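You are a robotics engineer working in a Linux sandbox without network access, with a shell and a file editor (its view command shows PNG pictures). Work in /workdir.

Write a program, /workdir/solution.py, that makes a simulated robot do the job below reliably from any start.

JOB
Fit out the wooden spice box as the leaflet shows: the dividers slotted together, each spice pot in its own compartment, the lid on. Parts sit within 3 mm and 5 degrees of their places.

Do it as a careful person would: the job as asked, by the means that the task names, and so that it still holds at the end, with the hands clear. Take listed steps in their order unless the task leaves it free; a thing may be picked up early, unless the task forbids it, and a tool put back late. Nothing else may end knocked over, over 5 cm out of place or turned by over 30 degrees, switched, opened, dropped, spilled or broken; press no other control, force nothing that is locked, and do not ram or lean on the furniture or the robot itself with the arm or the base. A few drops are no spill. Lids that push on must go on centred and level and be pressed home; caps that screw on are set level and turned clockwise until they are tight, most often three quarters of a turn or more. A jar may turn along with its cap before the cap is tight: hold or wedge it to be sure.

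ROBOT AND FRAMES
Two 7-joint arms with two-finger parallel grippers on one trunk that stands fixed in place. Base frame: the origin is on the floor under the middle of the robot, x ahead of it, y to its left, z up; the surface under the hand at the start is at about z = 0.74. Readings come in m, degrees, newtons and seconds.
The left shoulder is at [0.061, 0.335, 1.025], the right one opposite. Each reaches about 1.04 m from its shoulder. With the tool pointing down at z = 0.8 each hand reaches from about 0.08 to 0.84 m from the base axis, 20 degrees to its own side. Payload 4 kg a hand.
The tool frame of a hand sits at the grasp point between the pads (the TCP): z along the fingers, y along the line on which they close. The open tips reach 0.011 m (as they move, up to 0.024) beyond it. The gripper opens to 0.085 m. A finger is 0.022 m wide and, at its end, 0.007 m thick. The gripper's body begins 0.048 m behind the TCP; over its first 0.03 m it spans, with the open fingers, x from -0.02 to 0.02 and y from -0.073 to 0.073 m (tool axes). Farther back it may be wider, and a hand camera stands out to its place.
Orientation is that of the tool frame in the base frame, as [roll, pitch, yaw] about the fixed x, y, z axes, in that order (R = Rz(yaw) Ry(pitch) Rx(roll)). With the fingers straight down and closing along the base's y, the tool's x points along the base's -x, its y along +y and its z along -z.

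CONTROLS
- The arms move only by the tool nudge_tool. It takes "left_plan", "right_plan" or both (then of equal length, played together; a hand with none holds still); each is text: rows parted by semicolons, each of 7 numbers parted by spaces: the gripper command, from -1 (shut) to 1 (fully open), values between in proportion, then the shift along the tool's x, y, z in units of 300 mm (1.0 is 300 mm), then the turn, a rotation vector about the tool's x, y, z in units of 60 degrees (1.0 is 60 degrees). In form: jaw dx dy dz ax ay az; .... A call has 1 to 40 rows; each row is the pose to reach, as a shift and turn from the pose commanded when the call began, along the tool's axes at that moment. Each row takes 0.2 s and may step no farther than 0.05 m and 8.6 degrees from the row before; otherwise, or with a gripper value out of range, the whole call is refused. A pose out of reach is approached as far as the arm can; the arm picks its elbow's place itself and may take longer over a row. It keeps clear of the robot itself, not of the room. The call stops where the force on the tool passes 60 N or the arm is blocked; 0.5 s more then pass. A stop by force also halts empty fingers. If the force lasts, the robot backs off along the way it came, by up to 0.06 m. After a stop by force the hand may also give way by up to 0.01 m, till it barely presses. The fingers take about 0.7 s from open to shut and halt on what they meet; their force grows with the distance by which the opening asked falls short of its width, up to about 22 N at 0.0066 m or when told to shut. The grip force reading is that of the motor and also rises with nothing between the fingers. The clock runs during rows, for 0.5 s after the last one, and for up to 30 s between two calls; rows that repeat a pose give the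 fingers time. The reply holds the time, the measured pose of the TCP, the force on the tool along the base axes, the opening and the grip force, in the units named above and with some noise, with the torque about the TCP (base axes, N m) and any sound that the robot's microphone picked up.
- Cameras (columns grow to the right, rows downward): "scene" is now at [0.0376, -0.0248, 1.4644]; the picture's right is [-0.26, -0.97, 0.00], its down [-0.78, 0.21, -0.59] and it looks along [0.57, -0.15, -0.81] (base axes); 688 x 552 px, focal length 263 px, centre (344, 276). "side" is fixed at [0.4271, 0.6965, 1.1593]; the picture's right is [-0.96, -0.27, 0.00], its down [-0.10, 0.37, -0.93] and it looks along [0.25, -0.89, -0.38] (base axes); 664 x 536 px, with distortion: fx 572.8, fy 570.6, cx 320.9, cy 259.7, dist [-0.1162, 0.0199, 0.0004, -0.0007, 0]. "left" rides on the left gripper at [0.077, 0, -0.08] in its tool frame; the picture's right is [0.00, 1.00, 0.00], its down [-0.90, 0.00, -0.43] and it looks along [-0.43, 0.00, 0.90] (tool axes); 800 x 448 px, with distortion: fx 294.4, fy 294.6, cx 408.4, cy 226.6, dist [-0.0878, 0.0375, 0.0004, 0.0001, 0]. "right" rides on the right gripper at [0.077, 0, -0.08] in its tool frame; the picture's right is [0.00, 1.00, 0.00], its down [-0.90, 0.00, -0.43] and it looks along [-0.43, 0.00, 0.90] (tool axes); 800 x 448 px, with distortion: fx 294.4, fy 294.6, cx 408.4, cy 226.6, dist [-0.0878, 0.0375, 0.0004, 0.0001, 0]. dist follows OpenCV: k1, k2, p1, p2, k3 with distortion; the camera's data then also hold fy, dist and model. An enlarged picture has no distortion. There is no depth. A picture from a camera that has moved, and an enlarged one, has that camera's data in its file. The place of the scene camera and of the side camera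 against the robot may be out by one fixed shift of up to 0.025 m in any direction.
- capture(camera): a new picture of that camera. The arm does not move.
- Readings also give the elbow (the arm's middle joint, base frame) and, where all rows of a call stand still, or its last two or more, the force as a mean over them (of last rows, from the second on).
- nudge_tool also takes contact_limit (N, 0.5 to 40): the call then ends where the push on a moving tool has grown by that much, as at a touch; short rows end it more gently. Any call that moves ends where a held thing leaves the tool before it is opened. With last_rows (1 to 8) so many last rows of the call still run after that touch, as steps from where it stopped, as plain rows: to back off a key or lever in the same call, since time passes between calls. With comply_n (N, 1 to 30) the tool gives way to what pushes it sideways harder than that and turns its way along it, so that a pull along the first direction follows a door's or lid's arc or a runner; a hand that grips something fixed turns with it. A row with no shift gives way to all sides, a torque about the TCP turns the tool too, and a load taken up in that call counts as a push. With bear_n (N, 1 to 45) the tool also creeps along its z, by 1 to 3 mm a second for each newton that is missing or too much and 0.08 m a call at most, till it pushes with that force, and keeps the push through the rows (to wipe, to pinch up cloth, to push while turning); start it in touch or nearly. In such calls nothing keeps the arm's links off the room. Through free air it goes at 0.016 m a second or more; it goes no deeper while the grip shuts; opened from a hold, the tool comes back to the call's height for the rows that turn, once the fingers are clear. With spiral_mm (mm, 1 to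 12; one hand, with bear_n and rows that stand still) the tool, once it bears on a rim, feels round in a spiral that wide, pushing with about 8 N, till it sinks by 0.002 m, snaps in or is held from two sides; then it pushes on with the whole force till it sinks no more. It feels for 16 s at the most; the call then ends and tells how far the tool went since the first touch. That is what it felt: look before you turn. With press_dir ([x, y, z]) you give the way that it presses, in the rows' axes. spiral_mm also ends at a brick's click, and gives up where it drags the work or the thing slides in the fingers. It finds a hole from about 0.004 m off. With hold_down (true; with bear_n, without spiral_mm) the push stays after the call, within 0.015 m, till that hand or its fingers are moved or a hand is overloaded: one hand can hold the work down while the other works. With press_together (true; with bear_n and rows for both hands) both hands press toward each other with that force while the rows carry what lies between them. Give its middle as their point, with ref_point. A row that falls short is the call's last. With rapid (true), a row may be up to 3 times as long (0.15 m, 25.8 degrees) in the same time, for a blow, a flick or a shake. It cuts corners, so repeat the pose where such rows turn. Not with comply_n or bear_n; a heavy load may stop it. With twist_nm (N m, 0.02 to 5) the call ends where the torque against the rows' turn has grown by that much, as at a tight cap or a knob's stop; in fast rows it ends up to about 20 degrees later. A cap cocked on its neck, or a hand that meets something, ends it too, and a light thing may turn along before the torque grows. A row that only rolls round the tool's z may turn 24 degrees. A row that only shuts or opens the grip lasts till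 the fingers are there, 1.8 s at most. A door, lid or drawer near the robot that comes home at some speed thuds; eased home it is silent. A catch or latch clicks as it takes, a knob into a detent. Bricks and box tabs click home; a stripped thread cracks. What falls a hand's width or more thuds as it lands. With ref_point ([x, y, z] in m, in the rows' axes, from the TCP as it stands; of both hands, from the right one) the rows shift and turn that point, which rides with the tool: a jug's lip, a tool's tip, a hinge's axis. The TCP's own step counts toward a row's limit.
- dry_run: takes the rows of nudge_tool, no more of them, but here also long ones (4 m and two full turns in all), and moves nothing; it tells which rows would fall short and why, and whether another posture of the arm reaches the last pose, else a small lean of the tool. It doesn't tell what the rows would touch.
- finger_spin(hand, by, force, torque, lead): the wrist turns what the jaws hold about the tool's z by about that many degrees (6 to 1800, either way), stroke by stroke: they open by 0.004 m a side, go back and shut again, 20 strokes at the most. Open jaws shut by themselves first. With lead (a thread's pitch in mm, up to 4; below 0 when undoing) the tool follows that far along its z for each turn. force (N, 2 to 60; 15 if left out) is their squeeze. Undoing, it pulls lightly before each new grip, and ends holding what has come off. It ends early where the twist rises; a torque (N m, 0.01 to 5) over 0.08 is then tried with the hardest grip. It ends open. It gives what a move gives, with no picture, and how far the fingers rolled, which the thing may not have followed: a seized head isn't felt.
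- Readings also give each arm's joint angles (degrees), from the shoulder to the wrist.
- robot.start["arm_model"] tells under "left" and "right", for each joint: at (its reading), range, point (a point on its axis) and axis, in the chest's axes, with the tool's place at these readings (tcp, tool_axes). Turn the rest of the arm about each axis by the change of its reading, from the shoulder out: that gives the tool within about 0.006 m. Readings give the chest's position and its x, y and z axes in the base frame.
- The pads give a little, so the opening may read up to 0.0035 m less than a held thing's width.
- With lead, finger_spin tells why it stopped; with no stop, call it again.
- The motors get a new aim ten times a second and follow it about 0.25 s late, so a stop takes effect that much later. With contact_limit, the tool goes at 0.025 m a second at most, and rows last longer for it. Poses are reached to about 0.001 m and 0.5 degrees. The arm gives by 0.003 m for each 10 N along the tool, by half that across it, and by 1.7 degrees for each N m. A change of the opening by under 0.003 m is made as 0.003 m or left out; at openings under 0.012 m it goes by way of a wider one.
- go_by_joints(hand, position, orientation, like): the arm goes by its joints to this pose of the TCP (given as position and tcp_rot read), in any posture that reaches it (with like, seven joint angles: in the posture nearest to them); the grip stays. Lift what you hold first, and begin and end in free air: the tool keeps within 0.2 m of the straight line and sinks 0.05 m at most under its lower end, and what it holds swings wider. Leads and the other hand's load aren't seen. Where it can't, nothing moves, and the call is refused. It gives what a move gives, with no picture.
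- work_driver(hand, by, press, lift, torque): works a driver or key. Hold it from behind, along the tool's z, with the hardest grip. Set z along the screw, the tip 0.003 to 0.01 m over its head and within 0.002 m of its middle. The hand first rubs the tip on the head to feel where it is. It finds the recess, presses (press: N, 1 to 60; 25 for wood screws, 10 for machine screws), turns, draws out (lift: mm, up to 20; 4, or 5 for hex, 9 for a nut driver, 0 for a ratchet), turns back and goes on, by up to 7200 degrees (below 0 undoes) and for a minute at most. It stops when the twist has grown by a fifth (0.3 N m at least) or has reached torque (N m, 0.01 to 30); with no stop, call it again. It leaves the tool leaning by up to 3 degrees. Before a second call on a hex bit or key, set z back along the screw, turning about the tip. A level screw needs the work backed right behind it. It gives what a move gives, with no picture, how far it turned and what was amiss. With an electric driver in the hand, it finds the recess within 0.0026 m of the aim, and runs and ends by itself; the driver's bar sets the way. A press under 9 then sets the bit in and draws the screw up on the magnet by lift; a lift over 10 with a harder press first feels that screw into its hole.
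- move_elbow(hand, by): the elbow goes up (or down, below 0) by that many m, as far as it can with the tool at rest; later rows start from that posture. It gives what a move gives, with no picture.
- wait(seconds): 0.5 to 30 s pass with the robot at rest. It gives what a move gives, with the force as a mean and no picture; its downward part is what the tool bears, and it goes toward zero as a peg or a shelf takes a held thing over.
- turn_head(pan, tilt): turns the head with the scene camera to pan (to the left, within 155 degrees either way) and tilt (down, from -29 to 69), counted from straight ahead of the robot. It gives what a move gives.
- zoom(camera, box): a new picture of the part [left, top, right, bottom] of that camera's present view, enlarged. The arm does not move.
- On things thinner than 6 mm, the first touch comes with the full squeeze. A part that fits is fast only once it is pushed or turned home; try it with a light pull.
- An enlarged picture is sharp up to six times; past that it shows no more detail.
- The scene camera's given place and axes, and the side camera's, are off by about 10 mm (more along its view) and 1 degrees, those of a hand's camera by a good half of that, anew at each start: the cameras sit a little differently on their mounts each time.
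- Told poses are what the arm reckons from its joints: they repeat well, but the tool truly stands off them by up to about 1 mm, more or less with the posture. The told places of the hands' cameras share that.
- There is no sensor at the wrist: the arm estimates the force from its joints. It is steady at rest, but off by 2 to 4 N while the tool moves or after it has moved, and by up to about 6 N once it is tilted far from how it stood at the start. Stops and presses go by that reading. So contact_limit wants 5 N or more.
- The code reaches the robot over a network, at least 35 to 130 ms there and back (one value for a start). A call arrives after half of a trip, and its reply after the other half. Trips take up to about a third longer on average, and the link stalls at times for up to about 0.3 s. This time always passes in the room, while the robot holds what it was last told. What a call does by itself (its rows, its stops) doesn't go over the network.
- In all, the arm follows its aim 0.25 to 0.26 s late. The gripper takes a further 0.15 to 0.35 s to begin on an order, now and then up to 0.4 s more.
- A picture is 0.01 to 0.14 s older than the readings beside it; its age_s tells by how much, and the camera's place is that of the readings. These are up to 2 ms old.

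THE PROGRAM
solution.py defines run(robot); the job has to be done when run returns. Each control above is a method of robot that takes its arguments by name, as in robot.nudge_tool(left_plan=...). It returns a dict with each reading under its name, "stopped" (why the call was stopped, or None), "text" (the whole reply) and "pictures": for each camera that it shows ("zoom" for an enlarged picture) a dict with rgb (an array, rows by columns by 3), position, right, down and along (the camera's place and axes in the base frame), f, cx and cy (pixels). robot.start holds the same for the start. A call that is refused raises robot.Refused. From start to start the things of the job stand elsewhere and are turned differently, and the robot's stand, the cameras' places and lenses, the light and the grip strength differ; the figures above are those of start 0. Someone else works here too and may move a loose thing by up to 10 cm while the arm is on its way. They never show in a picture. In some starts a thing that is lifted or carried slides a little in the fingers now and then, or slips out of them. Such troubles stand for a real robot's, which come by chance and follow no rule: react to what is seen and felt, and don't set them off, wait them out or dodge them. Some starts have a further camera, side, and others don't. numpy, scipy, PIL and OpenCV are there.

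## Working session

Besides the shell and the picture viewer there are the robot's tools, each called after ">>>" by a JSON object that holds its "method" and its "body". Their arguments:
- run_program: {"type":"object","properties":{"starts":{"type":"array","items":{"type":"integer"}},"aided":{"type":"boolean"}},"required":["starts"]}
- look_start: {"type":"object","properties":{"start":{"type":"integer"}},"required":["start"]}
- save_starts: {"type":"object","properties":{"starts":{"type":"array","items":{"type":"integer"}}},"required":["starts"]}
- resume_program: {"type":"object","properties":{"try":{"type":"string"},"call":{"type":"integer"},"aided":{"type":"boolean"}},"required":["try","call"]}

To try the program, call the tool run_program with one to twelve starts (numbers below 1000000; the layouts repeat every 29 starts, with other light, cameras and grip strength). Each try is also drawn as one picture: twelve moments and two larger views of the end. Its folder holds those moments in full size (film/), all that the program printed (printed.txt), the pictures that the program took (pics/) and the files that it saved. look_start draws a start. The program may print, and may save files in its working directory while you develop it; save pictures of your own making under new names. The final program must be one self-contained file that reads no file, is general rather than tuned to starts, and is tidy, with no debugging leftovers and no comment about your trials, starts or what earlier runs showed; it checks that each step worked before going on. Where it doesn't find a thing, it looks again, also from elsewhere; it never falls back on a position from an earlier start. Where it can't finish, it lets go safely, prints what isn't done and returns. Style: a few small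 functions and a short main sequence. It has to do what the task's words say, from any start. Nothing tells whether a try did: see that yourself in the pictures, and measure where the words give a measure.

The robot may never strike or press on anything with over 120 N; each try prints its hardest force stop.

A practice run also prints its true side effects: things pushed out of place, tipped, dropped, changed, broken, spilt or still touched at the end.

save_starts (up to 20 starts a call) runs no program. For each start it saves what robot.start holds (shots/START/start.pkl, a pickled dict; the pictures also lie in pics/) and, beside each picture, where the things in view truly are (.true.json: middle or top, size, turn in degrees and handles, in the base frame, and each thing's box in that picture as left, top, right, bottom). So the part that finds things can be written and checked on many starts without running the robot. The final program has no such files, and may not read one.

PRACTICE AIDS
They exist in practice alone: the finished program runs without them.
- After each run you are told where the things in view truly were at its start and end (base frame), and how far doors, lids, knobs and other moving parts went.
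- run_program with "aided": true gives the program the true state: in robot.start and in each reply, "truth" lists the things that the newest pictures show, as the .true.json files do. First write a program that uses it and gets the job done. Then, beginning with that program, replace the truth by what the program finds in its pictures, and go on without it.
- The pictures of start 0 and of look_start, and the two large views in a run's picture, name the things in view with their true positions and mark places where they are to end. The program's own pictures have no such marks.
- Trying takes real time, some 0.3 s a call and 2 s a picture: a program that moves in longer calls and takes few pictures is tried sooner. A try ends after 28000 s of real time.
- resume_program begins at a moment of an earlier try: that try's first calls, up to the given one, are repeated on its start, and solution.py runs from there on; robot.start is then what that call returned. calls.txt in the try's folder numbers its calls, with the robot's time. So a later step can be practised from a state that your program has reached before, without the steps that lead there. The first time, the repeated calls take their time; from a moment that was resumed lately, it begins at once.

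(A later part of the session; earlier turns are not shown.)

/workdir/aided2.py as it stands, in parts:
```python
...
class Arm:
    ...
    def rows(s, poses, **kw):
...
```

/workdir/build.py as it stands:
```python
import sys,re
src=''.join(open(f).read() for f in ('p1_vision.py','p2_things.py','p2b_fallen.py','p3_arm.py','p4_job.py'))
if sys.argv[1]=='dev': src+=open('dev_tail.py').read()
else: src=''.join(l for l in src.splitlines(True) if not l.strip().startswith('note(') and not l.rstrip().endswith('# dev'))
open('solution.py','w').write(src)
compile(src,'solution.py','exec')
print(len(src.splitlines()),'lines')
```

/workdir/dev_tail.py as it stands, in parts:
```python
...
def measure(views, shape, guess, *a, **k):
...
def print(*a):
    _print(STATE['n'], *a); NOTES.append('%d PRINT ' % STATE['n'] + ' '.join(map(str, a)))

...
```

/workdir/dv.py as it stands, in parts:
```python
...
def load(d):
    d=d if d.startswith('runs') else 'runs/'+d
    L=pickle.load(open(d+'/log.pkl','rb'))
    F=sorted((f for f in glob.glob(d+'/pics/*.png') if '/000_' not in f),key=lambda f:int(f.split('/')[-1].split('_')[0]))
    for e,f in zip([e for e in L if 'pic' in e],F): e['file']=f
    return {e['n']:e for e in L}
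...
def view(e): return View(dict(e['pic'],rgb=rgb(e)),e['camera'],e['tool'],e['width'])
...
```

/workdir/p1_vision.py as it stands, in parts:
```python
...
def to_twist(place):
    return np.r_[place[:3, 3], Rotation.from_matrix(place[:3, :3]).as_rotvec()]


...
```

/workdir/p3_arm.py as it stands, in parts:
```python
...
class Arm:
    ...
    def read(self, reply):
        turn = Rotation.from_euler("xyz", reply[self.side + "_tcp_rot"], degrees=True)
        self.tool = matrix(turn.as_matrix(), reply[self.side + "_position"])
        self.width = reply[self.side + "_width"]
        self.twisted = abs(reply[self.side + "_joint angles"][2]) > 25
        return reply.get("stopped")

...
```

```bash
cd /workdir && cat p4_job.py
```

```text
# ---------------------------------------------------------------- finding the things

# Finger tip poses (x, y, z, heading, lean) to look around from.
BOX_LOOKOUTS = [(0.52, 0.0, 1.05, -10, 28), (0.58, 0.12, 1.05, -45, 28), (0.45, -0.1, 1.05, -20, 32)]
RACK_LOOKOUTS = [(0.54, 0.33, 1.05, -80, 26), (0.42, 0.25, 1.05, 0, 26), (0.62, 0.2, 1.05, -45, 26)]
LID_LOOKOUTS = [(0.68, 0.27, 1.02, 0, 28), (0.5, 0.25, 1.05, 0, 26), (0.55, 0.05, 1.05, -20, 28)]
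POT_LOOKOUTS = [(0.66, -0.02, 1.0, 15, 30), (0.42, 0.0, 1.0, 15, 26), (0.40, -0.18, 1.0, -10, 26),
                (0.40, -0.34, 1.0, -30, 26), (0.56, -0.30, 1.0, -25, 26), (0.74, -0.30, 1.0, -20, 30)]
# The same from the middle of the box's rim, for finding how a camera sits.
TRIM_POSES = {"left": [(-0.05, 0, 0.17, 0, 26), (-0.03, 0.05, 0.09, 0, 26), (-0.02, -0.04, 0.11, -20, 28),
                       (0.04, 0.05, 0.09, -85, 30), (-0.04, 0.05, 0.13, -85, 30)],
              "right": [(-0.05, -0.02, 0.17, 20, 26), (-0.04, 0.04, 0.09, 20, 28), (-0.01, -0.06, 0.09, 25, 26),
                        (-0.03, 0.03, 0.11, -25, 28)]}


def candidates(arm, shape, height, lookouts, cell):
    """Looks around from one pose after another; yields what still looks like the shape from right above."""
    yaws = np.arange(-shape.period / 2, shape.period / 2, 2)
    arm.opening = 0.085
    for lookout in lookouts:
        arm.travel(hand(*lookout))
        view, = arm.look()
        for guess, _ in search(view, shape, at_height(view.camera, height), 0.3, yaws, cell, 2):
            arm.travel(hand(min(guess[0, 3] - 0.05, FRONT), guess[1, 3], 1.0, -15, 28))
            (place, score), = search(arm.look()[0], shape, guess, 0.04, yaws, cell)
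            note("cand", place, score)
            if score > 0.4:
                yield place


def trim_camera(arm, box):
    """Finds how the hand's camera really sits by looking at the box from several sides. Returns the box's place."""
    views, arm.opening = [], 0.085
    for x, y, z, heading, lean in TRIM_POSES[arm.side]:
        arm.travel(hand(box[0, 3] + x, box[1, 3] + y, RIM + z, heading, lean))
        views += arm.look()
    box, share, trim = fit(views, BOX.outline, box, FLAT, (0.025, 0.018, 0.012, 0.008, 0.005, 0.003, 0.002, 0.001, 0.001),
                           np.repeat([0.002, 0.001], 3))
    note("trim", box, share, (to_twist(trim) * 1000).round(1))
    if share < 0.75 or norm(trim[:3, 3]) > 0.03:
        return None
    arm.trim = arm.trim @ trim
    return box


def find_box(arm):
    for guess in candidates(arm, BOX, RIM, BOX_LOOKOUTS, 0.004):
        box = trim_camera(arm, guess)
        if box is not None:
            return box
    raise Trouble("the box is not to be seen")


def find_dividers(arm, box):
    """The places of the dividers that stand outside the box, by name."""
    for shape in (RACK, STRIP):
        for guess in candidates(arm, shape, DIVIDER.rest, RACK_LOOKOUTS, 0.002):
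            if in_box(box, guess[:3, 3]):
                continue
            if shape is RACK:
                guess = guess @ pose(y=RACK_PITCH / 2)
            heading = wrap(yaw_of(guess) + 45, 180) - 45
            arm.travel(hand(guess[0, 3], guess[1, 3], 0.95, heading, 26) @ pose(x=-0.03))
            views = arm.look()
            row = [measure(views, STRIP, guess @ pose(y=k * RACK_PITCH), 0.008) for k in range(-3, 4)]
            marks = [(slot_mark(views[0], place), place) for place in row
                     if place is not None and not in_box(box, place[:3, 3])]
            note("marks", guess, [round(float(mark), 2) for mark, _ in marks])
            if marks:
                return {LOWER: [place for mark, place in marks if mark > 0.12],
                        UPPER: [place for mark, place in marks if mark <= 0.12]}
    return {}


def find_lid(arm, box):
    for guess in candidates(arm, LID_FRAME, LID.rest, LID_LOOKOUTS, 0.003):
        if not in_box(box, guess[:3, 3]):
            return {"lid": [guess]}
    return {}


def survey(arm, shift=0.0):
    """Pictures of the table where the pots stand, and of the box."""
    views, arm.opening = [], 0.085
    for lookout in POT_LOOKOUTS:
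        arm.travel(pose(-shift, shift) @ hand(*lookout))
        views += arm.look()
    return views


def standing_pots(views, box):
    """For each upright pot on the table or in the box: its place, and how unlike each spice it looks."""
    pots = []
    for view in views:
        inside = search(view, RINGS, box @ POT_PLACES["salt"], 0.08, [0], 0.001, 9)
        outside = search(view, RINGS, at_height(view.camera, POT.rest), 0.3, [0], 0.001, 18)
        for place, score in inside + [found for found in outside if not in_box(box, found[0][:3, 3])]:
            if score > 0.4:
                pot = next((pot for pot in pots if apart(pot[0][1], place) < 0.012), [])
                if not pot:
                    pots.append(pot)
                pot.append((score, place, spice_misfits(view, place)))
    for pot in pots:
        scores, places, misfits = zip(*pot)
        place = places[np.argmax(scores)]
        if max(scores) > (0.72 if in_box(box, place[:3, 3]) else 0.54):  # an empty compartment looks a little round
            yield place, np.median(misfits, 0)


def find_pots(views, box, installed):
    """The places of the upright pots, by name. In doubt, an installed pot is taken to be where it was put."""
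    pots, unlike = list(standing_pots(views, box)), 0.42
    cost = np.reshape([misfits - [0.2 * (name in installed and apart(place, box @ spot) < 0.01)
                                  for name, spot in POT_PLACES.items()] for place, misfits in pots], (-1, len(SPICES)))
    pairs = zip(*linear_sum_assignment(np.minimum(cost, unlike)))
    for i, k in zip(*linear_sum_assignment(np.minimum(cost, unlike))): note("pot " + list(SPICES)[k], pots[i][0], cost[i, k])  # dev
    return {list(SPICES)[k]: [pots[i][0]] for i, k in pairs if cost[i, k] < unlike}


def find_fallen(arm, views, box, name, others):
    """Looks for a pot in any pose, first in the given views, then from near by. Returns its middle and axis."""
    for _ in range(3):
        guess, _ = fit_fallen(views, SPICES[name], box, others, box[:3, 3] - [0.15, 0.15, 0], 0.34)
        close = []
        for x, y in ((-0.03, 0.05), (-0.03, -0.05), (-0.09, 0), (0.02, 0)):
            arm.travel(hand(np.clip(guess[0] + x, 0.3, FRONT), max(guess[1] + y, -0.36), 0.92, -10, 28))
            close += arm.look()
        pot, likeness = fit_fallen(close, SPICES[name], box, others, guess[:3], 0.025)
        note("fallen " + name, pose(*pot[:3] + 0.007 * pot[3:]), likeness, angle_between(pot[3:], UP), guess.round(3), _)
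        if likeness > 0.21:
            return pot[:3], pot[3:]
        others = np.vstack([others, guess[:2]])
    raise Missing("it is not to be seen, upright or not")


# ---------------------------------------------------------------- handling a part

def ends_of(part, place):
    return carry(place, np.array([[0.0995, 0, 0], [-0.0995, 0, 0]])) if part is DIVIDER else ()


def inspect(arm, part, guess, grasp, box):
    """Goes over a part with the hand turned as it would take it, and measures it."""
    arm.opening = part.opening + 0.04 * (part is DIVIDER)
    arm.travel(arm.aimed(at_height(guess @ grasp, CLEAR), guess[:3, 3]))
    if part is DIVIDER and in_box(box, guess[:3, 3]):  # the walls fix it lengthwise
        place = measure(arm.look(), SEATED_STRIP, guess, 0.004)
        if place is not None:
            place = place @ pose(x=(inv(place) @ guess)[0, 3])
    else:
        place = measure(arm.look(ends_of(part, guess)), part.shape, guess, 0.012, FLAT if part is POT else LEVEL)
    if place is None or abs(place[2, 3] - guess[2, 3]) > 0.002:
        raise Missing("it is not where it should be")
    return place


def pick(arm, part, place, grasp):
    """Grips a part that is seen to stand still. Returns its pose in the tool's frame."""
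    arm.opening = part.opening
    for _ in range(2):
        arm.settle(pose(z=0.035) @ place @ grasp)
        seen = measure(arm.look(), part.shape, place, 0.006)
        if seen is None or apart(seen, place) > 0.003:
            raise Missing("it has moved")
        place = seen
    if arm.lower(arm.tool[2, 3] - (place @ grasp)[2, 3], 8):
        raise Trouble("the fingers met something")
    arm.set_fingers(0)
    if not holds(arm, part):
        raise Trouble("the grip missed")
    return check_hold(arm, part, inv(arm.tool) @ place, 0.003)


def holds(arm, part):
    return arm.opening == 0 and -0.004 < arm.width - part.width < 0.002


def check_hold(arm, part, hold, play):
    """Checks that a part is still in the hand, and within some play of its pose there. Returns that pose."""
    if not holds(arm, part):
        raise Trouble("it slipped out")
    if part is POT:  # the fingers hide it, and centre it
        return hold
    views = arm.look(ends_of(part, arm.tool @ hold))
    guess = views[0].tool @ hold
    if part is LID:
        seen = measure(views, part.shape, guess, play + 0.002, FREE, np.arange(0, 0.01, 0.001))
    else:
        seen = measure(views, HELD_STRIP, guess, play + 0.002)
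    if seen is not None: note("hold", seen, (to_twist(inv(guess) @ seen) * 1000).round(2))  # dev
    if seen is None or apart(seen, guess) > play:
        raise Trouble("it slid in the fingers")
    return inv(views[0].tool) @ seen


def measure_box(arm, box):
    seen = measure(arm.look(), BOX, box, 0.003, LEVEL)
    if seen is None:
        raise BoxMoved("the box is not where it was")
    return seen


def put(arm, part, hold, box, spot):
    """Carries the part in the hand over the box and lowers it into its place. Returns the box's place."""
    foot = pose(z=-part.hang)
    arm.travel(at_height(box @ spot, RIM + 0.015) @ inv(hold @ foot), box[0, 3] - 0.05 if part is LID else FRONT)
    if part is LID:
        hold = check_hold(arm, part, hold, 0.006)
    else:
        check_hold(arm, part, hold, 0.0006)
        box = measure_box(arm, box)
    arm.settle(at_height(box @ spot, box[2, 3] + 0.003), hold @ foot)
    note("entry", arm.tool @ hold, (to_twist(inv(box @ spot) @ arm.tool @ hold @ foot) * 1000).round(1))
    if part is DIVIDER:
        if arm.lower(0.012, 8):
            raise Trouble("it catches on the rim")
        note("entered", arm.tool @ hold, (to_twist(inv(box @ spot) @ arm.tool @ hold @ foot) * 1000).round(1))
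        check_hold(arm, part, hold, 0.0013)
    arm.lower((arm.tool @ hold)[2, 3] - (box @ spot)[2, 3] + 0.004, 8)
    note("seat", arm.tool @ hold, (to_twist(inv(box @ spot) @ arm.tool @ hold) * 1000).round(1))
    if (arm.tool @ hold)[2, 3] > (box @ spot)[2, 3] + (0.012 if part is POT else 0.002):
        raise Trouble("it does not go home")
    if part is DIVIDER:
        check_hold(arm, part, hold, 0.002)
    return box


def put_back(arm, origin):
    """Sets the thing in the hand down where it was taken."""
    arm.travel(at_height(origin, CLEAR), min(arm.tool[0, 3], FRONT))
    arm.settle(pose(z=0.04) @ origin)
    arm.lower(0.042, 8)


def transfer(arm, part, source, grasp, box, spot):
    """Moves a part to its spot in the box. Returns the box's place."""
    try:
        hold = pick(arm, part, source, grasp)
        origin = arm.tool
        try:
            return put(arm, part, hold, box, spot)
        except Trouble:
            note("trouble " + str(sys.exc_info()[1]), arm.tool)
            if holds(arm, part):
                put_back(arm, origin)
            raise
    finally:
        arm.set_fingers(part.opening)
        arm.move(at_height(arm.tool, CLEAR), step=0.02)


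def fallen_grasps(steep, middle, axis, box):
    """Ways to take a fallen pot with the fingers along those of a steep tool pose: by its knob or its body, with the
    camera on the knob's side, or by top and bottom. Each way has a pose, a width, and a gap to open by."""
    lean, across = angle_between(-steep[:3, 2], axis), unit(np.cross(axis, steep[:3, 2]))
    pot = matrix(np.column_stack([np.cross(across, axis), across, axis]), middle)
    over = pot @ hand(0, 0, 0, 0, lean)
    knob = pot @ hand(0.007, 0, POT.hang / 2 + POT.grip + 0.011 * np.sin(np.radians(lean)), 0, lean), POT.width, 0.021
    body = over @ pose(z=0.008), 0.052, 0.023
    faces = over @ pose(z=-0.013, yaw=np.copysign(90, over[:3, 1] @ steep[:3, 0])), POT.hang, 0.009
    ways = [faces, knob] if abs(axis[2]) < 0.2 and in_box(box, middle) else [knob, body, faces][int(lean > 110):]
    return [way for way in ways if (way[0] @ pose(x=0.1))[1, 3] > box[1, 3] + WALL]


def grip_fallen(arm, middle, axis, box):
    """Lifts a pot that is not upright. Returns its middle in the tool's frame, and the opening that frees it."""
    steep = arm.steepest(middle)
    aside = pose(y=max(box[1, 3] + WALL + 0.2 - middle[1], 0))  # where the camera has room to swing round
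    for grasp, width, gap in fallen_grasps(steep, middle, axis, box):
        arm.opening = width + gap
        arm.travel(aside @ steep)
        arm.swing(aside @ at_height(grasp, CLEAR))
        arm.move(at_height(grasp, CLEAR))
        arm.settle(pose(z=0.045) @ grasp)
        arm.lower(0.045, 8)
        arm.set_fingers(0)
        note("grip fallen", arm.tool, width, arm.width, (arm.tool - grasp)[:3, 3].round(4))
        hold, held = carry(inv(arm.tool), middle), 0.75 * width < arm.width < width + 0.004
        if not held:
            arm.set_fingers(width + gap)
        arm.travel(aside @ at_height(grasp, CLEAR))
        arm.swing(aside @ steep)
        if held:
            return hold, width + gap
    raise Trouble("the fingers can't get at it")


def stand_up(arm, middle, axis, box, others):
    """Sets a fallen pot down on a free spot of the table, turned toward upright as far as the hand can lean."""
    spots = np.mgrid[0.64:FRONT:0.01, WALL + 0.135:-0.19:0.01].reshape(2, -1).T + [0, box[1, 3]]
    x, y = spots[norm(spots[:, None] - others, axis=2).min(1, initial=0.1).argmax()]
    hold, opening = grip_fallen(arm, middle, axis, box)
    try:
        tool = hand(0, 0, 0, 0, min(angle_between(-arm.tool[:3, 2], axis), 50))
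        tool[:3, 3] += np.array([x, y, TABLE + 0.06]) - carry(tool, hold)
        arm.travel(at_height(tool, CLEAR))
        arm.move(tool, step=0.02)
        arm.lower(0.045, 8)
        note("set down", arm.tool)
    finally:
        arm.set_fingers(opening)
        arm.move(at_height(arm.tool, CLEAR), step=0.02)


# ---------------------------------------------------------------- the job

LOWER, UPPER = "divider with its slots up", "divider with its slots down"
DIVIDER_STEPS = [(LOWER, DIVIDER, spot) for spot in LOWER_PLACES] + [(UPPER, DIVIDER, spot) for spot in UPPER_PLACES]
POT_STEPS = [(name, POT, spot) for name, spot in POT_PLACES.items()]
LID_STEP = ("lid", LID, LID_PLACE)


class Bench:
    """The two arms, and where the box and the parts were last seen."""

    def __init__(self, robot):
        self.left = Arm(robot, "left", hand(0.45, 0.35, 1.03, 0, 25))
        self.right = Arm(robot, "right", hand(0.42, -0.30, 1.05, -10, 25))
        self.box, self.seen, self.installed = None, {}, set()

    def use(self, arm):
        (self.left if arm is self.right else self.right).park()
        if arm.twisted:
            arm.park()
        return arm

    def prepare(self):
        for arm in (self.left, self.right):
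            arm.swing(arm.home)
        self.box = find_box(self.left)
        if trim_camera(self.use(self.right), self.box) is None:
            raise Trouble("the right hand's camera does not show the box")

    def look_for_pots(self, shift=0.0):
        views = survey(self.use(self.right), shift)
        self.seen = find_pots(views, self.box, self.installed)
        return views

    def rescue(self, name, shift):
        """Looks for a pot that may have fallen over or lie on top of something, and stands it on the table."""
        views = self.look_for_pots(shift)
        others = np.reshape([places[0][:2, 3] for other, places in self.seen.items() if other != name], (-1, 2))
        middle, axis = find_fallen(self.right, views, self.box, name, others)
        if angle_between(axis, UP) < 10 and middle[2] < FLOOR + POT.hang:
            self.seen[name] = [pose(*middle[:2], POT.hang + (FLOOR if in_box(self.box, middle) else TABLE))]
        else:
            self.seen = {}
            stand_up(self.use(self.right), middle, axis, self.box, others)

    def locate(self, name, part):
        """Where the next part of a name is; looks around if that is not known."""
        if not self.seen.get(name):
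            if part is POT:
                self.look_for_pots()
            else:
                self.seen = (find_lid if part is LID else find_dividers)(self.use(self.left), self.box)
        if not self.seen.get(name):
            raise Missing("it is not to be seen")
        return self.seen[name][0]

    def sits(self, place, spot):
        return apart(place, self.box @ spot) < 0.002 and place[2, 3] < (self.box @ spot)[2, 3] + 0.002

    def bring(self, part, place, spot):
        """Measures a part, and moves it to its spot unless it sits there. Returns where it is seen then."""
        own = self.right if part is POT else self.left
        plans = {arm: plan_grasp(arm, part, place, self.box @ spot) for arm in (self.left, self.right)}
        arm = self.use(min(plans, key=lambda arm: plans[arm][0] + 5 * (arm is not own)))
        _, grasp, turn = plans[arm]
        if part is LID:
            arm.travel(at_height(self.box @ spot @ turn @ grasp, CLEAR))
            self.box = measure_box(arm, self.box)
        place = inspect(arm, part, place, grasp, self.box)
        if self.sits(place, spot):
            return place
        self.box = transfer(arm, part, place, grasp, self.box, spot @ turn)
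        return inspect(arm, part, self.box @ spot @ turn, grasp, self.box)

    def install(self, name, part, spot):
        """Brings a part to its spot, and tries again till it is seen to sit there."""
        misses = 0
        for attempt in range(14):
            try:
                if part is POT and misses >= 2:
                    misses = 1
                    self.rescue(name, 0.02 * (attempt % 3))
                self.seen[name][0] = place = self.bring(part, self.locate(name, part), spot)
                note("DONE " + name, place, ((place - self.box @ spot)[:3, 3] * 1000).round(1))
                if self.sits(place, spot):
                    del self.seen[name][0]
                    self.installed.add(name)
                    return
            except Trouble as trouble:
                print(f"{name}: {trouble}")
                if isinstance(trouble, Missing):
                    self.seen, misses = {}, misses + 1
                if isinstance(trouble, BoxMoved):
                    self.box = find_box(self.use(self.left))
        raise Trouble(f"the {name} is not in its place")

    def stray_pots(self):
        """Looks over all pots once more; returns the steps that have to be done again."""
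        self.look_for_pots()
        return [(name, part, spot) for name, part, spot in POT_STEPS
                if not any(self.sits(place, spot) for place in self.seen.get(name, ()))]

    def clear_away(self):
        for arm in (self.left, self.right):
            try:
                arm.park()
            except Trouble as trouble:
                print(trouble)


def run(robot):
    bench, steps = Bench(robot), DIVIDER_STEPS + POT_STEPS + [LID_STEP]
    try:
        bench.prepare()
        while len(steps) > 1:
            bench.install(*steps[0])
            del steps[0]
        for step in bench.stray_pots() + steps:
            bench.install(*step)
        print("The spice box is fitted out.")
    except (Trouble, robot.Refused) as trouble:
        print(f"Not finished: {trouble}. Still to go in: {', '.join(name for name, _, _ in steps)}.")
    bench.clear_away()
```

```bash
cd /workdir && cat dv.py && cat dev_tail.py && python3 build.py dev && cat > t_reg2.py <<'EOF'
exec(open('dv.py').read())
from multiprocessing import Pool
def job(d):
    cv2.setNumThreads(1)
    L=load(d); rows=[]
    for n,e in L.items():
        for m in e.get('measures',[]):
            if m['shape']!='LID_RIM': continue
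            o=measure([view(L[k]) for k in m['views']],globals()[m['shape']],m['guess'],*m['a'])
            if o is None or m['out'] is None: continue
            dd=norm((o-m['out'])[:3,3])*1000
            if dd>0.3: rows.append((d[5:],n,m['views'],dd,m['a'],(to_twist(inv(m['guess'])@o)*1000).round(1),(to_twist(inv(m['guess'])@m['out'])*1000).round(1)))
    return rows
if __name__=='__main__':
    for r in sum(Pool(2).map(job,sorted(glob.glob('runs/018_*')+glob.glob('runs/022_*'))),[]): print(r)
EOF
timeout 550 python3 t_reg2.py
```

```text
import pickle,glob,time,json,sys
exec(''.join(open(f).read() for f in('p1_vision.py','p2_things.py','p2b_fallen.py','p3_arm.py')))
from mont import mont
np.set_printoptions(suppress=True,linewidth=200)
def tool_of(rep,side): return matrix(Rotation.from_euler('xyz',rep[side+'_tcp_rot'],degrees=True).as_matrix(),rep[side+'_position'])
def load(d):
    d=d if d.startswith('runs') else 'runs/'+d
    L=pickle.load(open(d+'/log.pkl','rb'))
    F=sorted((f for f in glob.glob(d+'/pics/*.png') if '/000_' not in f),key=lambda f:int(f.split('/')[-1].split('_')[0]))
    for e,f in zip([e for e in L if 'pic' in e],F): e['file']=f
    return {e['n']:e for e in L}
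def rgb(e): return cv2.imread(e['file'])[...,::-1]
def view(e): return View(dict(e['pic'],rgb=rgb(e)),e['camera'],e['tool'],e['width'])
def draw(v,outl,im=None,col=(255,0,255),k=1):
    if im is None: im=cv2.resize(np.clip(v.rgb,0,255).astype(np.uint8),None,fx=k,fy=k,interpolation=cv2.INTER_CUBIC)
    for p,h in zip(v.pixels(outl[:,:3]),v.behind_fingers(outl[:,:3])):
        if not h and np.abs(p).max()<5000: cv2.circle(im,tuple(np.rint((p+.5)*k-.5).astype(int).tolist()),1,col,-1)
    return im
def show(L,ns,out='v/a.png',cols=2,scale=1,marks=True):
    ims=[]
    for n in ns:
        e=L[n];im=np.ascontiguousarray(rgb(e))
        if marks and 'camera' in e:
            v=view(e)
            for f in L.values():
                for m in f.get('measures',[]):
                    if n in m['views']: draw(v,moved(globals()[m['shape']].outline[::2],m['guess'] if m['out'] is None else m['out']),im,(255,0,0) if m['out'] is None else (0,255,255))
        ims.append(im[...,::-1])
    mont(ims,out,cols,scale,labels=[f"{n} {L[n]['tag'].split('/')[-3:-1]}" for n in ns])
def true(e,name,near=None):
    c=[t for t in e['truth'] if t['name']==name]
    if near is not None and c: return min(c,key=lambda t:norm(np.array(t['centre'][:2])-near[:2]))
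    return c[0] if c else None


# ======================= development logging =======================
import pickle, time, traceback, sys
np.set_printoptions(suppress=True, linewidth=200)
LOG, NOTES, STATE = [], [], dict(truth=[], n=0, t=0)

def note(tag, place, *rest):
    near = sorted(STATE['truth'], key=lambda t: norm(np.array(t['centre'][:2]) - place[:2, 3]))[:1]
    tr = ''.join(' ~%s d%s y%s t%s z%s' % (t['name'], ((place[:2, 3] - t['centre'][:2]) * 1000).round(1), t['yaw'], t['tilt'], t['foot_top_z'][1]) for t in near)
    NOTES.append('%d t%.0f %s %s y%.1f %s%s' % (STATE['n'], STATE['t'], tag, place[:3, 3].round(4), yaw_of(place), ' '.join(('%.2f' % r if isinstance(r, (float, np.floating)) else str(r)) for r in rest), tr))

class Proxy:
    def __init__(s, robot):
        s.r, s.start, s.Refused = robot, robot.start, robot.Refused
    def __getattr__(s, name):
        def call(**kw):
            rep = getattr(s.r, name)(**kw)
            STATE['n'] += 1
            STATE['t'] = rep.get('time', STATE['t'])
            stack = [f.name for f in traceback.extract_stack()[:-1]]
            e = dict(n=STATE['n'], call=name, kw=kw, tag='/'.join(stack[stack.index('_run') + 1:]) if '_run' in stack else '/'.join(stack[-5:]), rep={k: v for k, v in rep.items() if k not in ('pictures', 'truth')})
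            if rep.get('pictures'):
                pic = list(rep['pictures'].values())[0]
                e['pic'] = {k: v for k, v in pic.items() if k != 'rgb'}
                e['truth'] = STATE['truth'] = rep.get('truth', [])
            if rep.get('stopped') and 'as was asked' not in rep['stopped']:
                NOTES.append('%d STOP %s' % (STATE['n'], rep['stopped']))
            LOG.append(e)
            return rep
        return call

_view_of = Arm.view_of
def view_of(self, reply, name):
    v = _view_of(self, reply, name)
    v.n = STATE['n']
    LOG[-1].update(camera=v.camera, tool=v.tool, width=v.width, side=self.side)
    return v
Arm.view_of = view_of

_measure, _fit, _search = measure, fit, search
def fit(*a, **k):
    out = _fit(*a, **k); STATE['share'] = out[1]; return out
def search(*a, **k):
    out = _search(*a, **k); STATE['score'] = max(STATE.get('score', 0), out[0][1]); return out
def measure(views, shape, guess, *a, **k):
    STATE['score'] = 0
    out = _measure(views, shape, guess, *a, **k)
    name = [n for n, v in globals().items() if v is shape][0]
    LOG[-1].setdefault('measures', []).append(dict(views=[v.n for v in views], shape=name, guess=guess, a=a, k=k, out=out, score=STATE['score'], share=STATE['share']))
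    who = sys._getframe(1).f_code.co_name
    note('  m %s %s%s' % (who, name, ' NONE' * (out is None)), guess if out is None else out, STATE['score'], STATE['share'], '' if out is None else ((out - guess)[:3, 3] * 1000).round(2))
    return out

_print = print
def print(*a):
    _print(STATE['n'], *a); NOTES.append('%d PRINT ' % STATE['n'] + ' '.join(map(str, a)))

_main = run
def _run(robot):
    _main(Proxy(robot))
def run(robot):
    t0 = time.time()
    try:
        _run(robot)
    finally:
        _print('calls', STATE['n'], 'robot s', STATE['t'], 'real s', int(time.time() - t0))
        pickle.dump(LOG, open('log.pkl', 'wb'))
        open('notes.txt', 'w').write('\n'.join(NOTES) + '\n')
1035 lines
('022_start21', 874, [874], np.float64(2.6935149090047363), (0.008, array([0.005, 0.005, 0.003, 0.03 , 0.03 , 0.03 ]), array([0.   , 0.001, 0.002, 0.003, 0.004, 0.005, 0.006, 0.007, 0.008, 0.009])), array([-0. , -0. , -0. ,  0. , -0.3, -0.6]), array([  1.3,   2.3,  -0.1, -26.6,  -0.1,  -0.5]))
```

```bash
cd /workdir && python3 build.py dev && cat x_inject.py >> solution.py
```

```text
1035 lines
```

>>> {"method": "run_program", "body": {"starts": [14,17,21,22,24,25,26,27,28,4,7,8], "aided": true}}

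```text
start 14: the program ran to its end; ended at 531 s after 371 calls; force stops 0; side effects: pressed on wall side with the arm or base; picture: runs/023_start14/film.png
truly, at the start (base frame, m): spice box middle [0.662, 0.044, 0.774], turned -90.0 degrees; slotted divider middle [0.46, 0.267, 0.77], turned -57.0 degrees; slotted divider middle [0.489, 0.286, 0.77], turned -57.0 degrees; slotted divider middle [0.517, 0.304, 0.77], turned -57.0 degrees; slotted divider middle [0.545, 0.323, 0.77], turned -57.0 degrees; turmeric pot middle [0.775, -0.405, 0.765], turned 149.0 degrees; chilli pot middle [0.707, -0.257, 0.765], turned -95.0 degrees; coriander pot middle [0.4, 0.011, 0.765], turned 7.0 degrees; cardamom pot middle [0.592, -0.277, 0.765], turned -32.0 degrees; salt pot middle [0.63, -0.376, 0.765], turned -170.0 degrees; mustard pot middle [0.426, -0.166, 0.765], turned 30.0 degrees; cumin pot middle [0.439, -0.26, 0.765], turned -101.0 degrees; rock salt pot middle [0.752, -0.137, 0.765], turned -177.0 degrees; mace pot middle [0.541, -0.369, 0.765], turned -127.0 degrees; glazed lid middle [0.807, 0.339, 0.758], turned -88.0 degrees; divider rest middle [0.503, 0.295, 0.752], turned -57.0 degrees
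truly, at the end (base frame, m): spice box middle [0.662, 0.044, 0.774], turned -90.0 degrees; slotted divider middle [0.662, 0.012, 0.768], turned 0.0 degrees; slotted divider middle [0.694, 0.044, 0.768], turned -90.0 degrees; slotted divider middle [0.661, 0.078, 0.768], turned 0.0 degrees; slotted divider middle [0.629, 0.044, 0.768], turned -89.0 degrees; turmeric pot middle [0.727, 0.11, 0.774], turned 175.0 degrees; chilli pot middle [0.728, 0.045, 0.774], turned -80.0 degrees; coriander pot middle [0.729, -0.021, 0.774], turned -8.0 degrees; cardamom pot middle [0.66, 0.111, 0.774], turned -14.0 degrees; salt pot middle [0.642, -0.326, 0.765], turned 128.0 degrees; mustard pot middle [0.426, -0.166, 0.765], turned 30.0 degrees; cumin pot middle [0.439, -0.26, 0.765], turned -101.0 degrees; rock salt pot middle [0.752, -0.137, 0.765], turned -177.0 degrees; mace pot middle [0.541, -0.369, 0.765], turned -127.0 degrees; glazed lid middle [0.807, 0.339, 0.758], turned -88.0 degrees; divider rest middle [0.501, 0.294, 0.752], turned -56.0 degrees
119 divider with its slots down: it slid in the fingers
287 salt: injected drop
289 salt: it is not where it should be
301 salt: it is not to be seen
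344 salt: the right arm stopped: stopped in row 4 (right hand): the arm was blocked (upper arm on something outside); the commanded pose is now the measured one
345 salt: the right arm stopped: stopped in row 6 (right hand): the arm was blocked (upper arm on something outside); the commanded pose is now the measured one
354 salt: the right arm stopped: stopped in row 3 (right hand): the arm was blocked (upper arm on something outside); the commanded pose is now the measured one
355 salt: the right arm stopped: stopped in row 3 (right hand): the arm was blocked (upper arm on something outside); the commanded pose is now the measured one
356 salt: the right arm stopped: stopped in row 3 (right hand): the arm was blocked (upper arm on something outside); the commanded pose is now the measured one
357 salt: the right arm stopped: stopped in row 3 (right hand): the arm was blocked (upper arm on something outside); the commanded pose is now the measured one
358 salt: the right arm stopped: stopped in row 3 (right hand): the arm was blocked (upper arm on something outside); the commanded pose is now the measured one
359 salt: the right arm stopped: stopped in row 3 (right hand): the arm was blocked (upper arm on something outside); the commanded pose is now the measured one
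368 salt: the right arm stopped: stopped in row 3 (right hand): the arm was blocked (upper arm on something outside); the commanded pose is now the measured one
369 salt: the right arm stopped: stopped in row 3 (right hand): the arm was blocked (upper arm on something outside); the commanded pose is now the measured one
370 salt: the right arm stopped: stopped in row 3 (right hand): the arm was blocked (upper arm on something outside); the commanded pose is now the measured one
370 Not finished: the salt is not in its place. Still to go in: salt, mustard, cumin, rock salt, mace, lid.
371 the right arm stopped: stopped in row 3 (right hand): the arm was blocked (upper arm on something outside); the commanded pose is now the measured one
calls 371 robot s 530.5 real s 965

start 17: the program ran to its end; ended at 392 s after 280 calls; force stops 0; side effects: pressed on wall front with the arm or base; picture: runs/023_start17/film.png
truly, at the start (base frame, m): spice box middle [0.635, -0.021, 0.774], turned -83.0 degrees; slotted divider middle [0.439, 0.305, 0.77], turned -126.0 degrees; slotted divider middle [0.466, 0.285, 0.77], turned -126.0 degrees; slotted divider middle [0.493, 0.264, 0.77], turned -126.0 degrees; slotted divider middle [0.521, 0.244, 0.77], turned -126.0 degrees; turmeric pot middle [0.628, -0.351, 0.765], turned 122.0 degrees; chilli pot middle [0.713, -0.418, 0.765], turned 177.0 degrees; coriander pot middle [0.528, -0.214, 0.765], turned 73.0 degrees; cardamom pot middle [0.729, -0.273, 0.765], turned -57.0 degrees; salt pot middle [0.51, -0.393, 0.765], turned 62.0 degrees; mustard pot middle [0.801, 0.049, 0.765], turned -92.0 degrees; cumin pot middle [0.4, -0.027, 0.765], turned 11.0 degrees; rock salt pot middle [0.611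, -0.212, 0.765], turned 179.0 degrees; mace pot middle [0.371, -0.209, 0.765], turned 98.0 degrees; glazed lid middle [0.838, 0.298, 0.758], turned -104.0 degrees; divider rest middle [0.48, 0.274, 0.752], turned -126.0 degrees
truly, at the end (base frame, m): spice box middle [0.635, -0.021, 0.774], turned -83.0 degrees; slotted divider middle [0.631, 0.012, 0.768], turned 6.0 degrees; slotted divider middle [0.602, -0.024, 0.768], turned -84.0 degrees; slotted divider middle [0.638, -0.053, 0.768], turned 7.0 degrees; slotted divider middle [0.668, -0.017, 0.768], turned -84.0 degrees; turmeric pot middle [0.694, 0.054, 0.774], turned 144.0 degrees; chilli pot middle [0.607, -0.436, 0.765], turned -29.0 degrees; coriander pot middle [0.528, -0.214, 0.765], turned 73.0 degrees; cardamom pot middle [0.729, -0.271, 0.765], turned -56.0 degrees; salt pot middle [0.51, -0.393, 0.765], turned 62.0 degrees; mustard pot middle [0.801, 0.049, 0.765], turned -92.0 degrees; cumin pot middle [0.4, -0.027, 0.765], turned 11.0 degrees; rock salt pot middle [0.611, -0.212, 0.765], turned 179.0 degrees; mace pot middle [0.371, -0.209, 0.765], turned 98.0 degrees; glazed lid middle [0.838, 0.298, 0.758], turned -104.0 degrees; divider rest middle [0.479, 0.275, 0.752], turned -126.0 degrees
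207 chilli: injected drop
209 chilli: it is not where it should be
221 chilli: it is not to be seen
254 chilli: the right arm stopped: stopped in row 1 (right hand): the arm was blocked (upper arm on something outside); the commanded pose is now the measured one
255 chilli: the right arm stopped: stopped in row 1 (right hand): the arm was blocked (upper arm on something outside); the commanded pose is now the measured one
262 chilli: the right arm stopped: stopped in row 5 (right hand): the arm was blocked (upper arm on something outside); the commanded pose is now the measured one
263 chilli: the right arm stopped: stopped in row 7 (right hand): the arm was blocked (upper arm on something outside); the commanded pose is now the measured one
272 chilli: the right arm stopped: stopped in row 3 (right hand): the arm was blocked (upper arm on something outside); the commanded pose is now the measured one
273 chilli: the right arm stopped: stopped in row 3 (right hand): the arm was blocked (upper arm on something outside); the commanded pose is now the measured one
274 chilli: the right arm stopped: stopped in row 4 (right hand): the arm was blocked (upper arm on something outside); the commanded pose is now the measured one
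275 chilli: the right arm stopped: stopped in row 3 (right hand): the arm was blocked (upper arm on something outside); the commanded pose is now the measured one
276 chilli: the right arm stopped: stopped in row 3 (right hand): the arm was blocked (upper arm on something outside); the commanded pose is now the measured one
277 chilli: the right arm stopped: stopped in row 3 (right hand): the arm was blocked (upper arm on something outside); the commanded pose is now the measured one
278 chilli: the right arm stopped: stopped in row 3 (right hand): the arm was blocked (upper arm on something outside); the commanded pose is now the measured one
278 Not finished: the chilli is not in its place. Still to go in: chilli, coriander, cardamom, salt, mustard, cumin, rock salt, mace, lid.
calls 280 robot s 391.8 real s 747

start 21: the program ran to its end; ended at 1165 s after 751 calls; force stops 0; side effects: none; picture: runs/023_start21/film.png
truly, at the start (base frame, m): spice box middle [0.69, -0.03, 0.774], turned -90.0 degrees; slotted divider middle [0.559, 0.23, 0.77], turned -69.0 degrees; slotted divider middle [0.591, 0.242, 0.77], turned -69.0 degrees; slotted divider middle [0.623, 0.254, 0.77], turned -69.0 degrees; slotted divider middle [0.654, 0.267, 0.77], turned -69.0 degrees; turmeric pot middle [0.7, -0.199, 0.765], turned 88.0 degrees; chilli pot middle [0.647, -0.384, 0.765], turned -98.0 degrees; coriander pot middle [0.502, -0.002, 0.765], turned 72.0 degrees; cardamom pot middle [0.508, -0.248, 0.765], turned -159.0 degrees; salt pot middle [0.785, -0.216, 0.765], turned -2.0 degrees; mustard pot middle [0.67, -0.299, 0.765], turned 37.0 degrees; cumin pot middle [0.498, -0.111, 0.765], turned 175.0 degrees; rock salt pot middle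 [0.781, -0.303, 0.765], turned -121.0 degrees; mace pot middle [0.737, -0.45, 0.765], turned -52.0 degrees; glazed lid middle [0.905, 0.262, 0.758], turned 69.0 degrees; divider rest middle [0.607, 0.248, 0.752], turned -69.0 degrees
truly, at the end (base frame, m): spice box middle [0.69, -0.034, 0.774], turned -90.0 degrees; slotted divider middle [0.69, -0.067, 0.768], turned 0.0 degrees; slotted divider middle [0.723, -0.033, 0.768], turned -90.0 degrees; slotted divider middle [0.69, -0.001, 0.768], turned 0.0 degrees; slotted divider middle [0.656, -0.034, 0.768], turned -90.0 degrees; turmeric pot middle [0.756, 0.033, 0.774], turned 98.0 degrees; chilli pot middle [0.757, -0.032, 0.774], turned -78.0 degrees; coriander pot middle [0.757, -0.099, 0.774], turned 62.0 degrees; cardamom pot middle [0.69, 0.034, 0.774], turned -149.0 degrees; salt pot middle [0.69, -0.034, 0.774], turned -49.0 degrees; mustard pot middle [0.688, -0.103, 0.775], turned 0.0 degrees; cumin pot middle [0.498, -0.111, 0.765], turned 175.0 degrees; rock salt pot middle [0.781, -0.303, 0.765], turned -121.0 degrees; mace pot middle [0.737, -0.45, 0.765], turned -52.0 degrees; glazed lid middle [0.905, 0.262, 0.758], turned 69.0 degrees; green mould lid middle [0.6, 0.44, 0.75], turned -90.0 degrees
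295 salt: injected drop
297 salt: it is not where it should be
309 salt: it is not to be seen
345 salt: the right arm stopped: stopped in row 1 (right hand): the arm was blocked (upper arm on something outside); the commanded pose is now the measured one
376 salt: the right arm stopped: stopped in row 3 (right hand): the arm was blocked (upper arm on something outside); the commanded pose is now the measured one
411 mustard: injected drop
413 mustard: it is not where it should be
425 mustard: it is not to be seen
477 mustard: the fingers can't get at it
489 mustard: it is not to be seen
548 mustard: the fingers can't get at it
560 mustard: it is not to be seen
598 mustard: the right arm stopped: stopped in row 2 (right hand): the held thing left the tool; the commanded pose is now the measured one
613 mustard: it is not to be seen
665 mustard: the fingers can't get at it
677 mustard: it is not to be seen
728 mustard: the right arm stopped: stopped in row 3 (right hand): the held thing left the tool; the commanded pose is now the measured one
741 mustard: it is not to be seen
750 mustard: the right arm stopped: stopped in row 4 (right hand): the arm was blocked (upper arm on something outside); the commanded pose is now the measured one
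750 Not finished: the mustard is not in its place. Still to go in: mustard, cumin, rock salt, mace, lid.
751 the right arm stopped: stopped in row 3 (right hand): the arm was blocked (upper arm on something outside); the commanded pose is now the measured one
calls 751 robot s 1164.9 real s 1722

start 22: the program ran to its end; ended at 513 s after 359 calls; force stops 0; side effects: none; picture: runs/023_start22/film.png
truly, at the start (base frame, m): spice box middle [0.678, 0.014, 0.774], turned -86.0 degrees; slotted divider middle [0.496, 0.304, 0.77], turned -107.0 degrees; slotted divider middle [0.529, 0.294, 0.77], turned -107.0 degrees; slotted divider middle [0.561, 0.284, 0.77], turned -107.0 degrees; slotted divider middle [0.594, 0.274, 0.77], turned -107.0 degrees; turmeric pot middle [0.622, -0.325, 0.765], turned 99.0 degrees; chilli pot middle [0.783, -0.262, 0.765], turned -38.0 degrees; coriander pot middle [0.592, -0.161, 0.765], turned -68.0 degrees; cardamom pot middle [0.686, -0.222, 0.765], turned -153.0 degrees; salt pot middle [0.744, -0.433, 0.765], turned 177.0 degrees; mustard pot middle [0.541, -0.297, 0.765], turned -150.0 degrees; cumin pot middle [0.461, -0.1, 0.765], turned -152.0 degrees; rock salt pot middle [0.776, -0.172, 0.765], turned -69.0 degrees; mace pot middle [0.488, 0.037, 0.765], turned -152.0 degrees; glazed lid middle [0.913, 0.31, 0.758], turned -66.0 degrees; divider rest middle [0.545, 0.289, 0.752], turned -107.0 degrees
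truly, at the end (base frame, m): spice box middle [0.678, 0.015, 0.774], turned -86.0 degrees; slotted divider middle [0.675, 0.048, 0.768], turned 4.0 degrees; slotted divider middle [0.645, 0.012, 0.768], turned -86.0 degrees; slotted divider middle [0.681, -0.018, 0.768], turned 4.0 degrees; slotted divider middle [0.711, 0.017, 0.768], turned -86.0 degrees; turmeric pot middle [0.74, 0.085, 0.774], turned 113.0 degrees; chilli pot middle [0.743, 0.019, 0.774], turned -23.0 degrees; coriander pot middle [0.748, -0.047, 0.774], turned -70.0 degrees; cardamom pot middle [0.657, -0.35, 0.766], turned 177.0 degrees; salt pot middle [0.744, -0.433, 0.765], turned 177.0 degrees; mustard pot middle [0.541, -0.297, 0.765], turned -150.0 degrees; cumin pot middle [0.461, -0.1, 0.765], turned -152.0 degrees; rock salt pot middle [0.776, -0.172, 0.765], turned -69.0 degrees; mace pot middle [0.488, 0.037, 0.765], turned -152.0 degrees; glazed lid middle [0.913, 0.31, 0.758], turned -66.0 degrees; divider rest middle [0.545, 0.289, 0.752], turned -107.0 degrees
230 coriander: injected drop
232 coriander: it is not where it should be
276 cardamom: injected drop
278 cardamom: it is not where it should be
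290 cardamom: it is not to be seen
340 cardamom: it is not to be seen
341 cardamom: the right arm stopped: stopped in row 3 (right hand): the arm was blocked; the commanded pose is now the measured one
342 cardamom: the right arm stopped: stopped in row 2 (right hand): the arm was blocked; the commanded pose is now the measured one
343 cardamom: the right arm stopped: stopped in row 3 (right hand): the arm was blocked; the commanded pose is now the measured one
344 cardamom: the right arm stopped: stopped in row 2 (right hand): the arm was blocked; the commanded pose is now the measured one
345 cardamom: the right arm stopped: stopped in row 2 (right hand): the arm was blocked (upper arm on something outside); the commanded pose is now the measured one
354 cardamom: the right arm stopped: stopped in row 3 (right hand): the arm was blocked (upper arm on something outside); the commanded pose is now the measured one
355 cardamom: the right arm stopped: stopped in row 3 (right hand): the arm was blocked (upper arm on something outside); the commanded pose is now the measured one
356 cardamom: the right arm stopped: stopped in row 3 (right hand): the arm was blocked (upper arm on something outside); the commanded pose is now the measured one
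357 cardamom: the right arm stopped: stopped in row 3 (right hand): the arm was blocked (upper arm on something outside); the commanded pose is now the measured one
358 cardamom: the right arm stopped: stopped in row 3 (right hand): the arm was blocked; the commanded pose is now the measured one
358 Not finished: the cardamom is not in its place. Still to go in: cardamom, salt, mustard, cumin, rock salt, mace, lid.
359 the right arm stopped: stopped in row 3 (right hand): the arm was blocked (upper arm on something outside); the commanded pose is now the measured one
calls 359 robot s 512.5 real s 920

start 24: the program ran to its end; ended at 1048 s after 723 calls; force stops 0; side effects: none; picture: runs/023_start24/film.png
truly, at the start (base frame, m): spice box middle [0.593, -0.029, 0.774], turned -84.0 degrees; slotted divider middle [0.457, 0.228, 0.77], turned -80.0 degrees; slotted divider middle [0.49, 0.234, 0.77], turned -80.0 degrees; slotted divider middle [0.524, 0.24, 0.77], turned -80.0 degrees; slotted divider middle [0.557, 0.246, 0.77], turned -80.0 degrees; turmeric pot middle [0.598, -0.227, 0.765], turned -173.0 degrees; chilli pot middle [0.741, -0.36, 0.765], turned 5.0 degrees; coriander pot middle [0.448, -0.211, 0.765], turned 42.0 degrees; cardamom pot middle [0.657, -0.455, 0.765], turned -123.0 degrees; salt pot middle [0.632, -0.353, 0.765], turned -37.0 degrees; mustard pot middle [0.368, -0.064, 0.765], turned 152.0 degrees; cumin pot middle [0.355, -0.232, 0.765], turned 18.0 degrees; rock salt pot middle [0.499, -0.331, 0.765], turned -119.0 degrees; mace pot middle [0.705, -0.201, 0.765], turned -158.0 degrees; glazed lid middle [0.759, 0.25, 0.758], turned 173.0 degrees; divider rest middle [0.507, 0.237, 0.752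], turned -80.0 degrees
truly, at the end (base frame, m): spice box middle [0.593, -0.028, 0.774], turned -84.0 degrees; slotted divider middle [0.597, -0.061, 0.768], turned 6.0 degrees; slotted divider middle [0.626, -0.025, 0.768], turned -84.0 degrees; slotted divider middle [0.59, 0.005, 0.768], turned 6.0 degrees; slotted divider middle [0.56, -0.032, 0.768], turned -84.0 degrees; turmeric pot middle [0.653, 0.046, 0.774], turned -30.0 degrees; chilli pot middle [0.66, -0.02, 0.774], turned 26.0 degrees; coriander pot middle [0.666, -0.086, 0.774], turned 161.0 degrees; cardamom pot middle [0.586, 0.039, 0.774], turned -82.0 degrees; salt pot middle [0.593, -0.027, 0.774], turned -12.0 degrees; mustard pot middle [0.601, -0.093, 0.774], turned 153.0 degrees; cumin pot middle [0.52, 0.031, 0.774], turned 60.0 degrees; rock salt pot middle [0.527, -0.034, 0.774], turned -89.0 degrees; mace pot middle [0.536, -0.1, 0.774], turned -144.0 degrees; glazed lid middle [0.593, -0.029, 0.82], turned -174.0 degrees; green mould lid middle [0.5, 0.44, 0.75], turned -90.0 degrees
118 divider with its slots down: it slid in the fingers
212 turmeric: injected drop
214 turmeric: it is not where it should be
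228 turmeric: it is not where it should be
328 coriander: the right arm stopped: stopped in row 6 (right hand): the held thing left the tool; the commanded pose is now the measured one
330 coriander: it is not where it should be
342 coriander: it is not to be seen
400 coriander: it has moved
435 coriander: injected drop
437 coriander: it is not where it should be
504 cardamom: the right arm stopped: stopped in row 8 (right hand): the arm was blocked (upper arm on something outside); the commanded pose is now the measured one
505 cardamom: the right arm stopped: stopped in row 2 (right hand): the arm was blocked (upper arm on something outside); the commanded pose is now the measured one
506 cardamom: the right arm stopped: stopped in row 2 (right hand): the arm was blocked (upper arm on something outside); the commanded pose is now the measured one
507 cardamom: the right arm stopped: stopped in row 2 (right hand): the arm was blocked (upper arm on something outside); the commanded pose is now the measured one
508 cardamom: the right arm stopped: stopped in row 2 (right hand): the arm was blocked (upper arm on something outside); the commanded pose is now the measured one
509 cardamom: the right arm stopped: stopped in row 3 (right hand): the arm was blocked (upper arm on something outside); the commanded pose is now the measured one
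510 cardamom: the right arm stopped: stopped in row 2 (right hand): the arm was blocked (upper arm on something outside); the commanded pose is now the measured one
511 cardamom: the right arm stopped: stopped in row 3 (right hand): the arm was blocked (upper arm on something outside); the commanded pose is now the measured one
518 cardamom: the right arm stopped: stopped in row 4 (right hand): the arm was blocked (upper arm on something outside); the commanded pose is now the measured one
599 cumin: the right arm stopped: stopped in row 4 (right hand): the held thing left the tool; the commanded pose is now the measured one
601 cumin: it is not where it should be
722 The spice box is fitted out.
calls 723 robot s 1047.8 real s 1594

start 25: the program ran to its end; ended at 761 s after 468 calls; force stops 0; side effects: none; picture: runs/023_start25/film.png
truly, at the start (base frame, m): spice box middle [0.64, 0.02, 0.774], turned -90.0 degrees; slotted divider middle [0.486, 0.322, 0.77], turned -107.0 degrees; slotted divider middle [0.519, 0.312, 0.77], turned -107.0 degrees; slotted divider middle [0.551, 0.302, 0.77], turned -107.0 degrees; slotted divider middle [0.584, 0.293, 0.77], turned -107.0 degrees; turmeric pot middle [0.529, -0.289, 0.765], turned -169.0 degrees; chilli pot middle [0.711, -0.436, 0.765], turned -156.0 degrees; coriander pot middle [0.794, 0.095, 0.765], turned 99.0 degrees; cardamom pot middle [0.678, -0.336, 0.765], turned -98.0 degrees; salt pot middle [0.77, -0.252, 0.765], turned 158.0 degrees; mustard pot middle [0.413, 0.007, 0.765], turned 59.0 degrees; cumin pot middle [0.607, -0.19, 0.765], turned 5.0 degrees; rock salt pot middle [0.725, -0.144, 0.765], turned -64.0 degrees; mace pot middle [0.765, -0.336, 0.765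], turned 26.0 degrees; glazed lid middle [0.882, 0.302, 0.758], turned 20.0 degrees; divider rest middle [0.535, 0.307, 0.752], turned -107.0 degrees
truly, at the end (base frame, m): spice box middle [0.64, 0.02, 0.774], turned -90.0 degrees; slotted divider middle [0.64, 0.053, 0.768], turned 0.0 degrees; slotted divider middle [0.607, 0.02, 0.768], turned -90.0 degrees; slotted divider middle [0.641, -0.012, 0.768], turned 0.0 degrees; slotted divider middle [0.673, 0.02, 0.768], turned -90.0 degrees; turmeric pot middle [0.706, 0.086, 0.774], turned -156.0 degrees; chilli pot middle [0.707, 0.021, 0.774], turned -126.0 degrees; coriander pot middle [0.651, -0.247, 0.765], turned -131.0 degrees; cardamom pot middle [0.678, -0.336, 0.765], turned -98.0 degrees; salt pot middle [0.77, -0.252, 0.765], turned 158.0 degrees; mustard pot middle [0.413, 0.007, 0.765], turned 59.0 degrees; cumin pot middle [0.607, -0.19, 0.765], turned 5.0 degrees; rock salt pot middle [0.725, -0.144, 0.765], turned -64.0 degrees; mace pot middle [0.765, -0.336, 0.765], turned 26.0 degrees; glazed lid middle [0.882, 0.302, 0.758], turned 20.0 degrees; divider rest middle [0.535, 0.307, 0.752], turned -107.0 degrees
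224 coriander: injected drop
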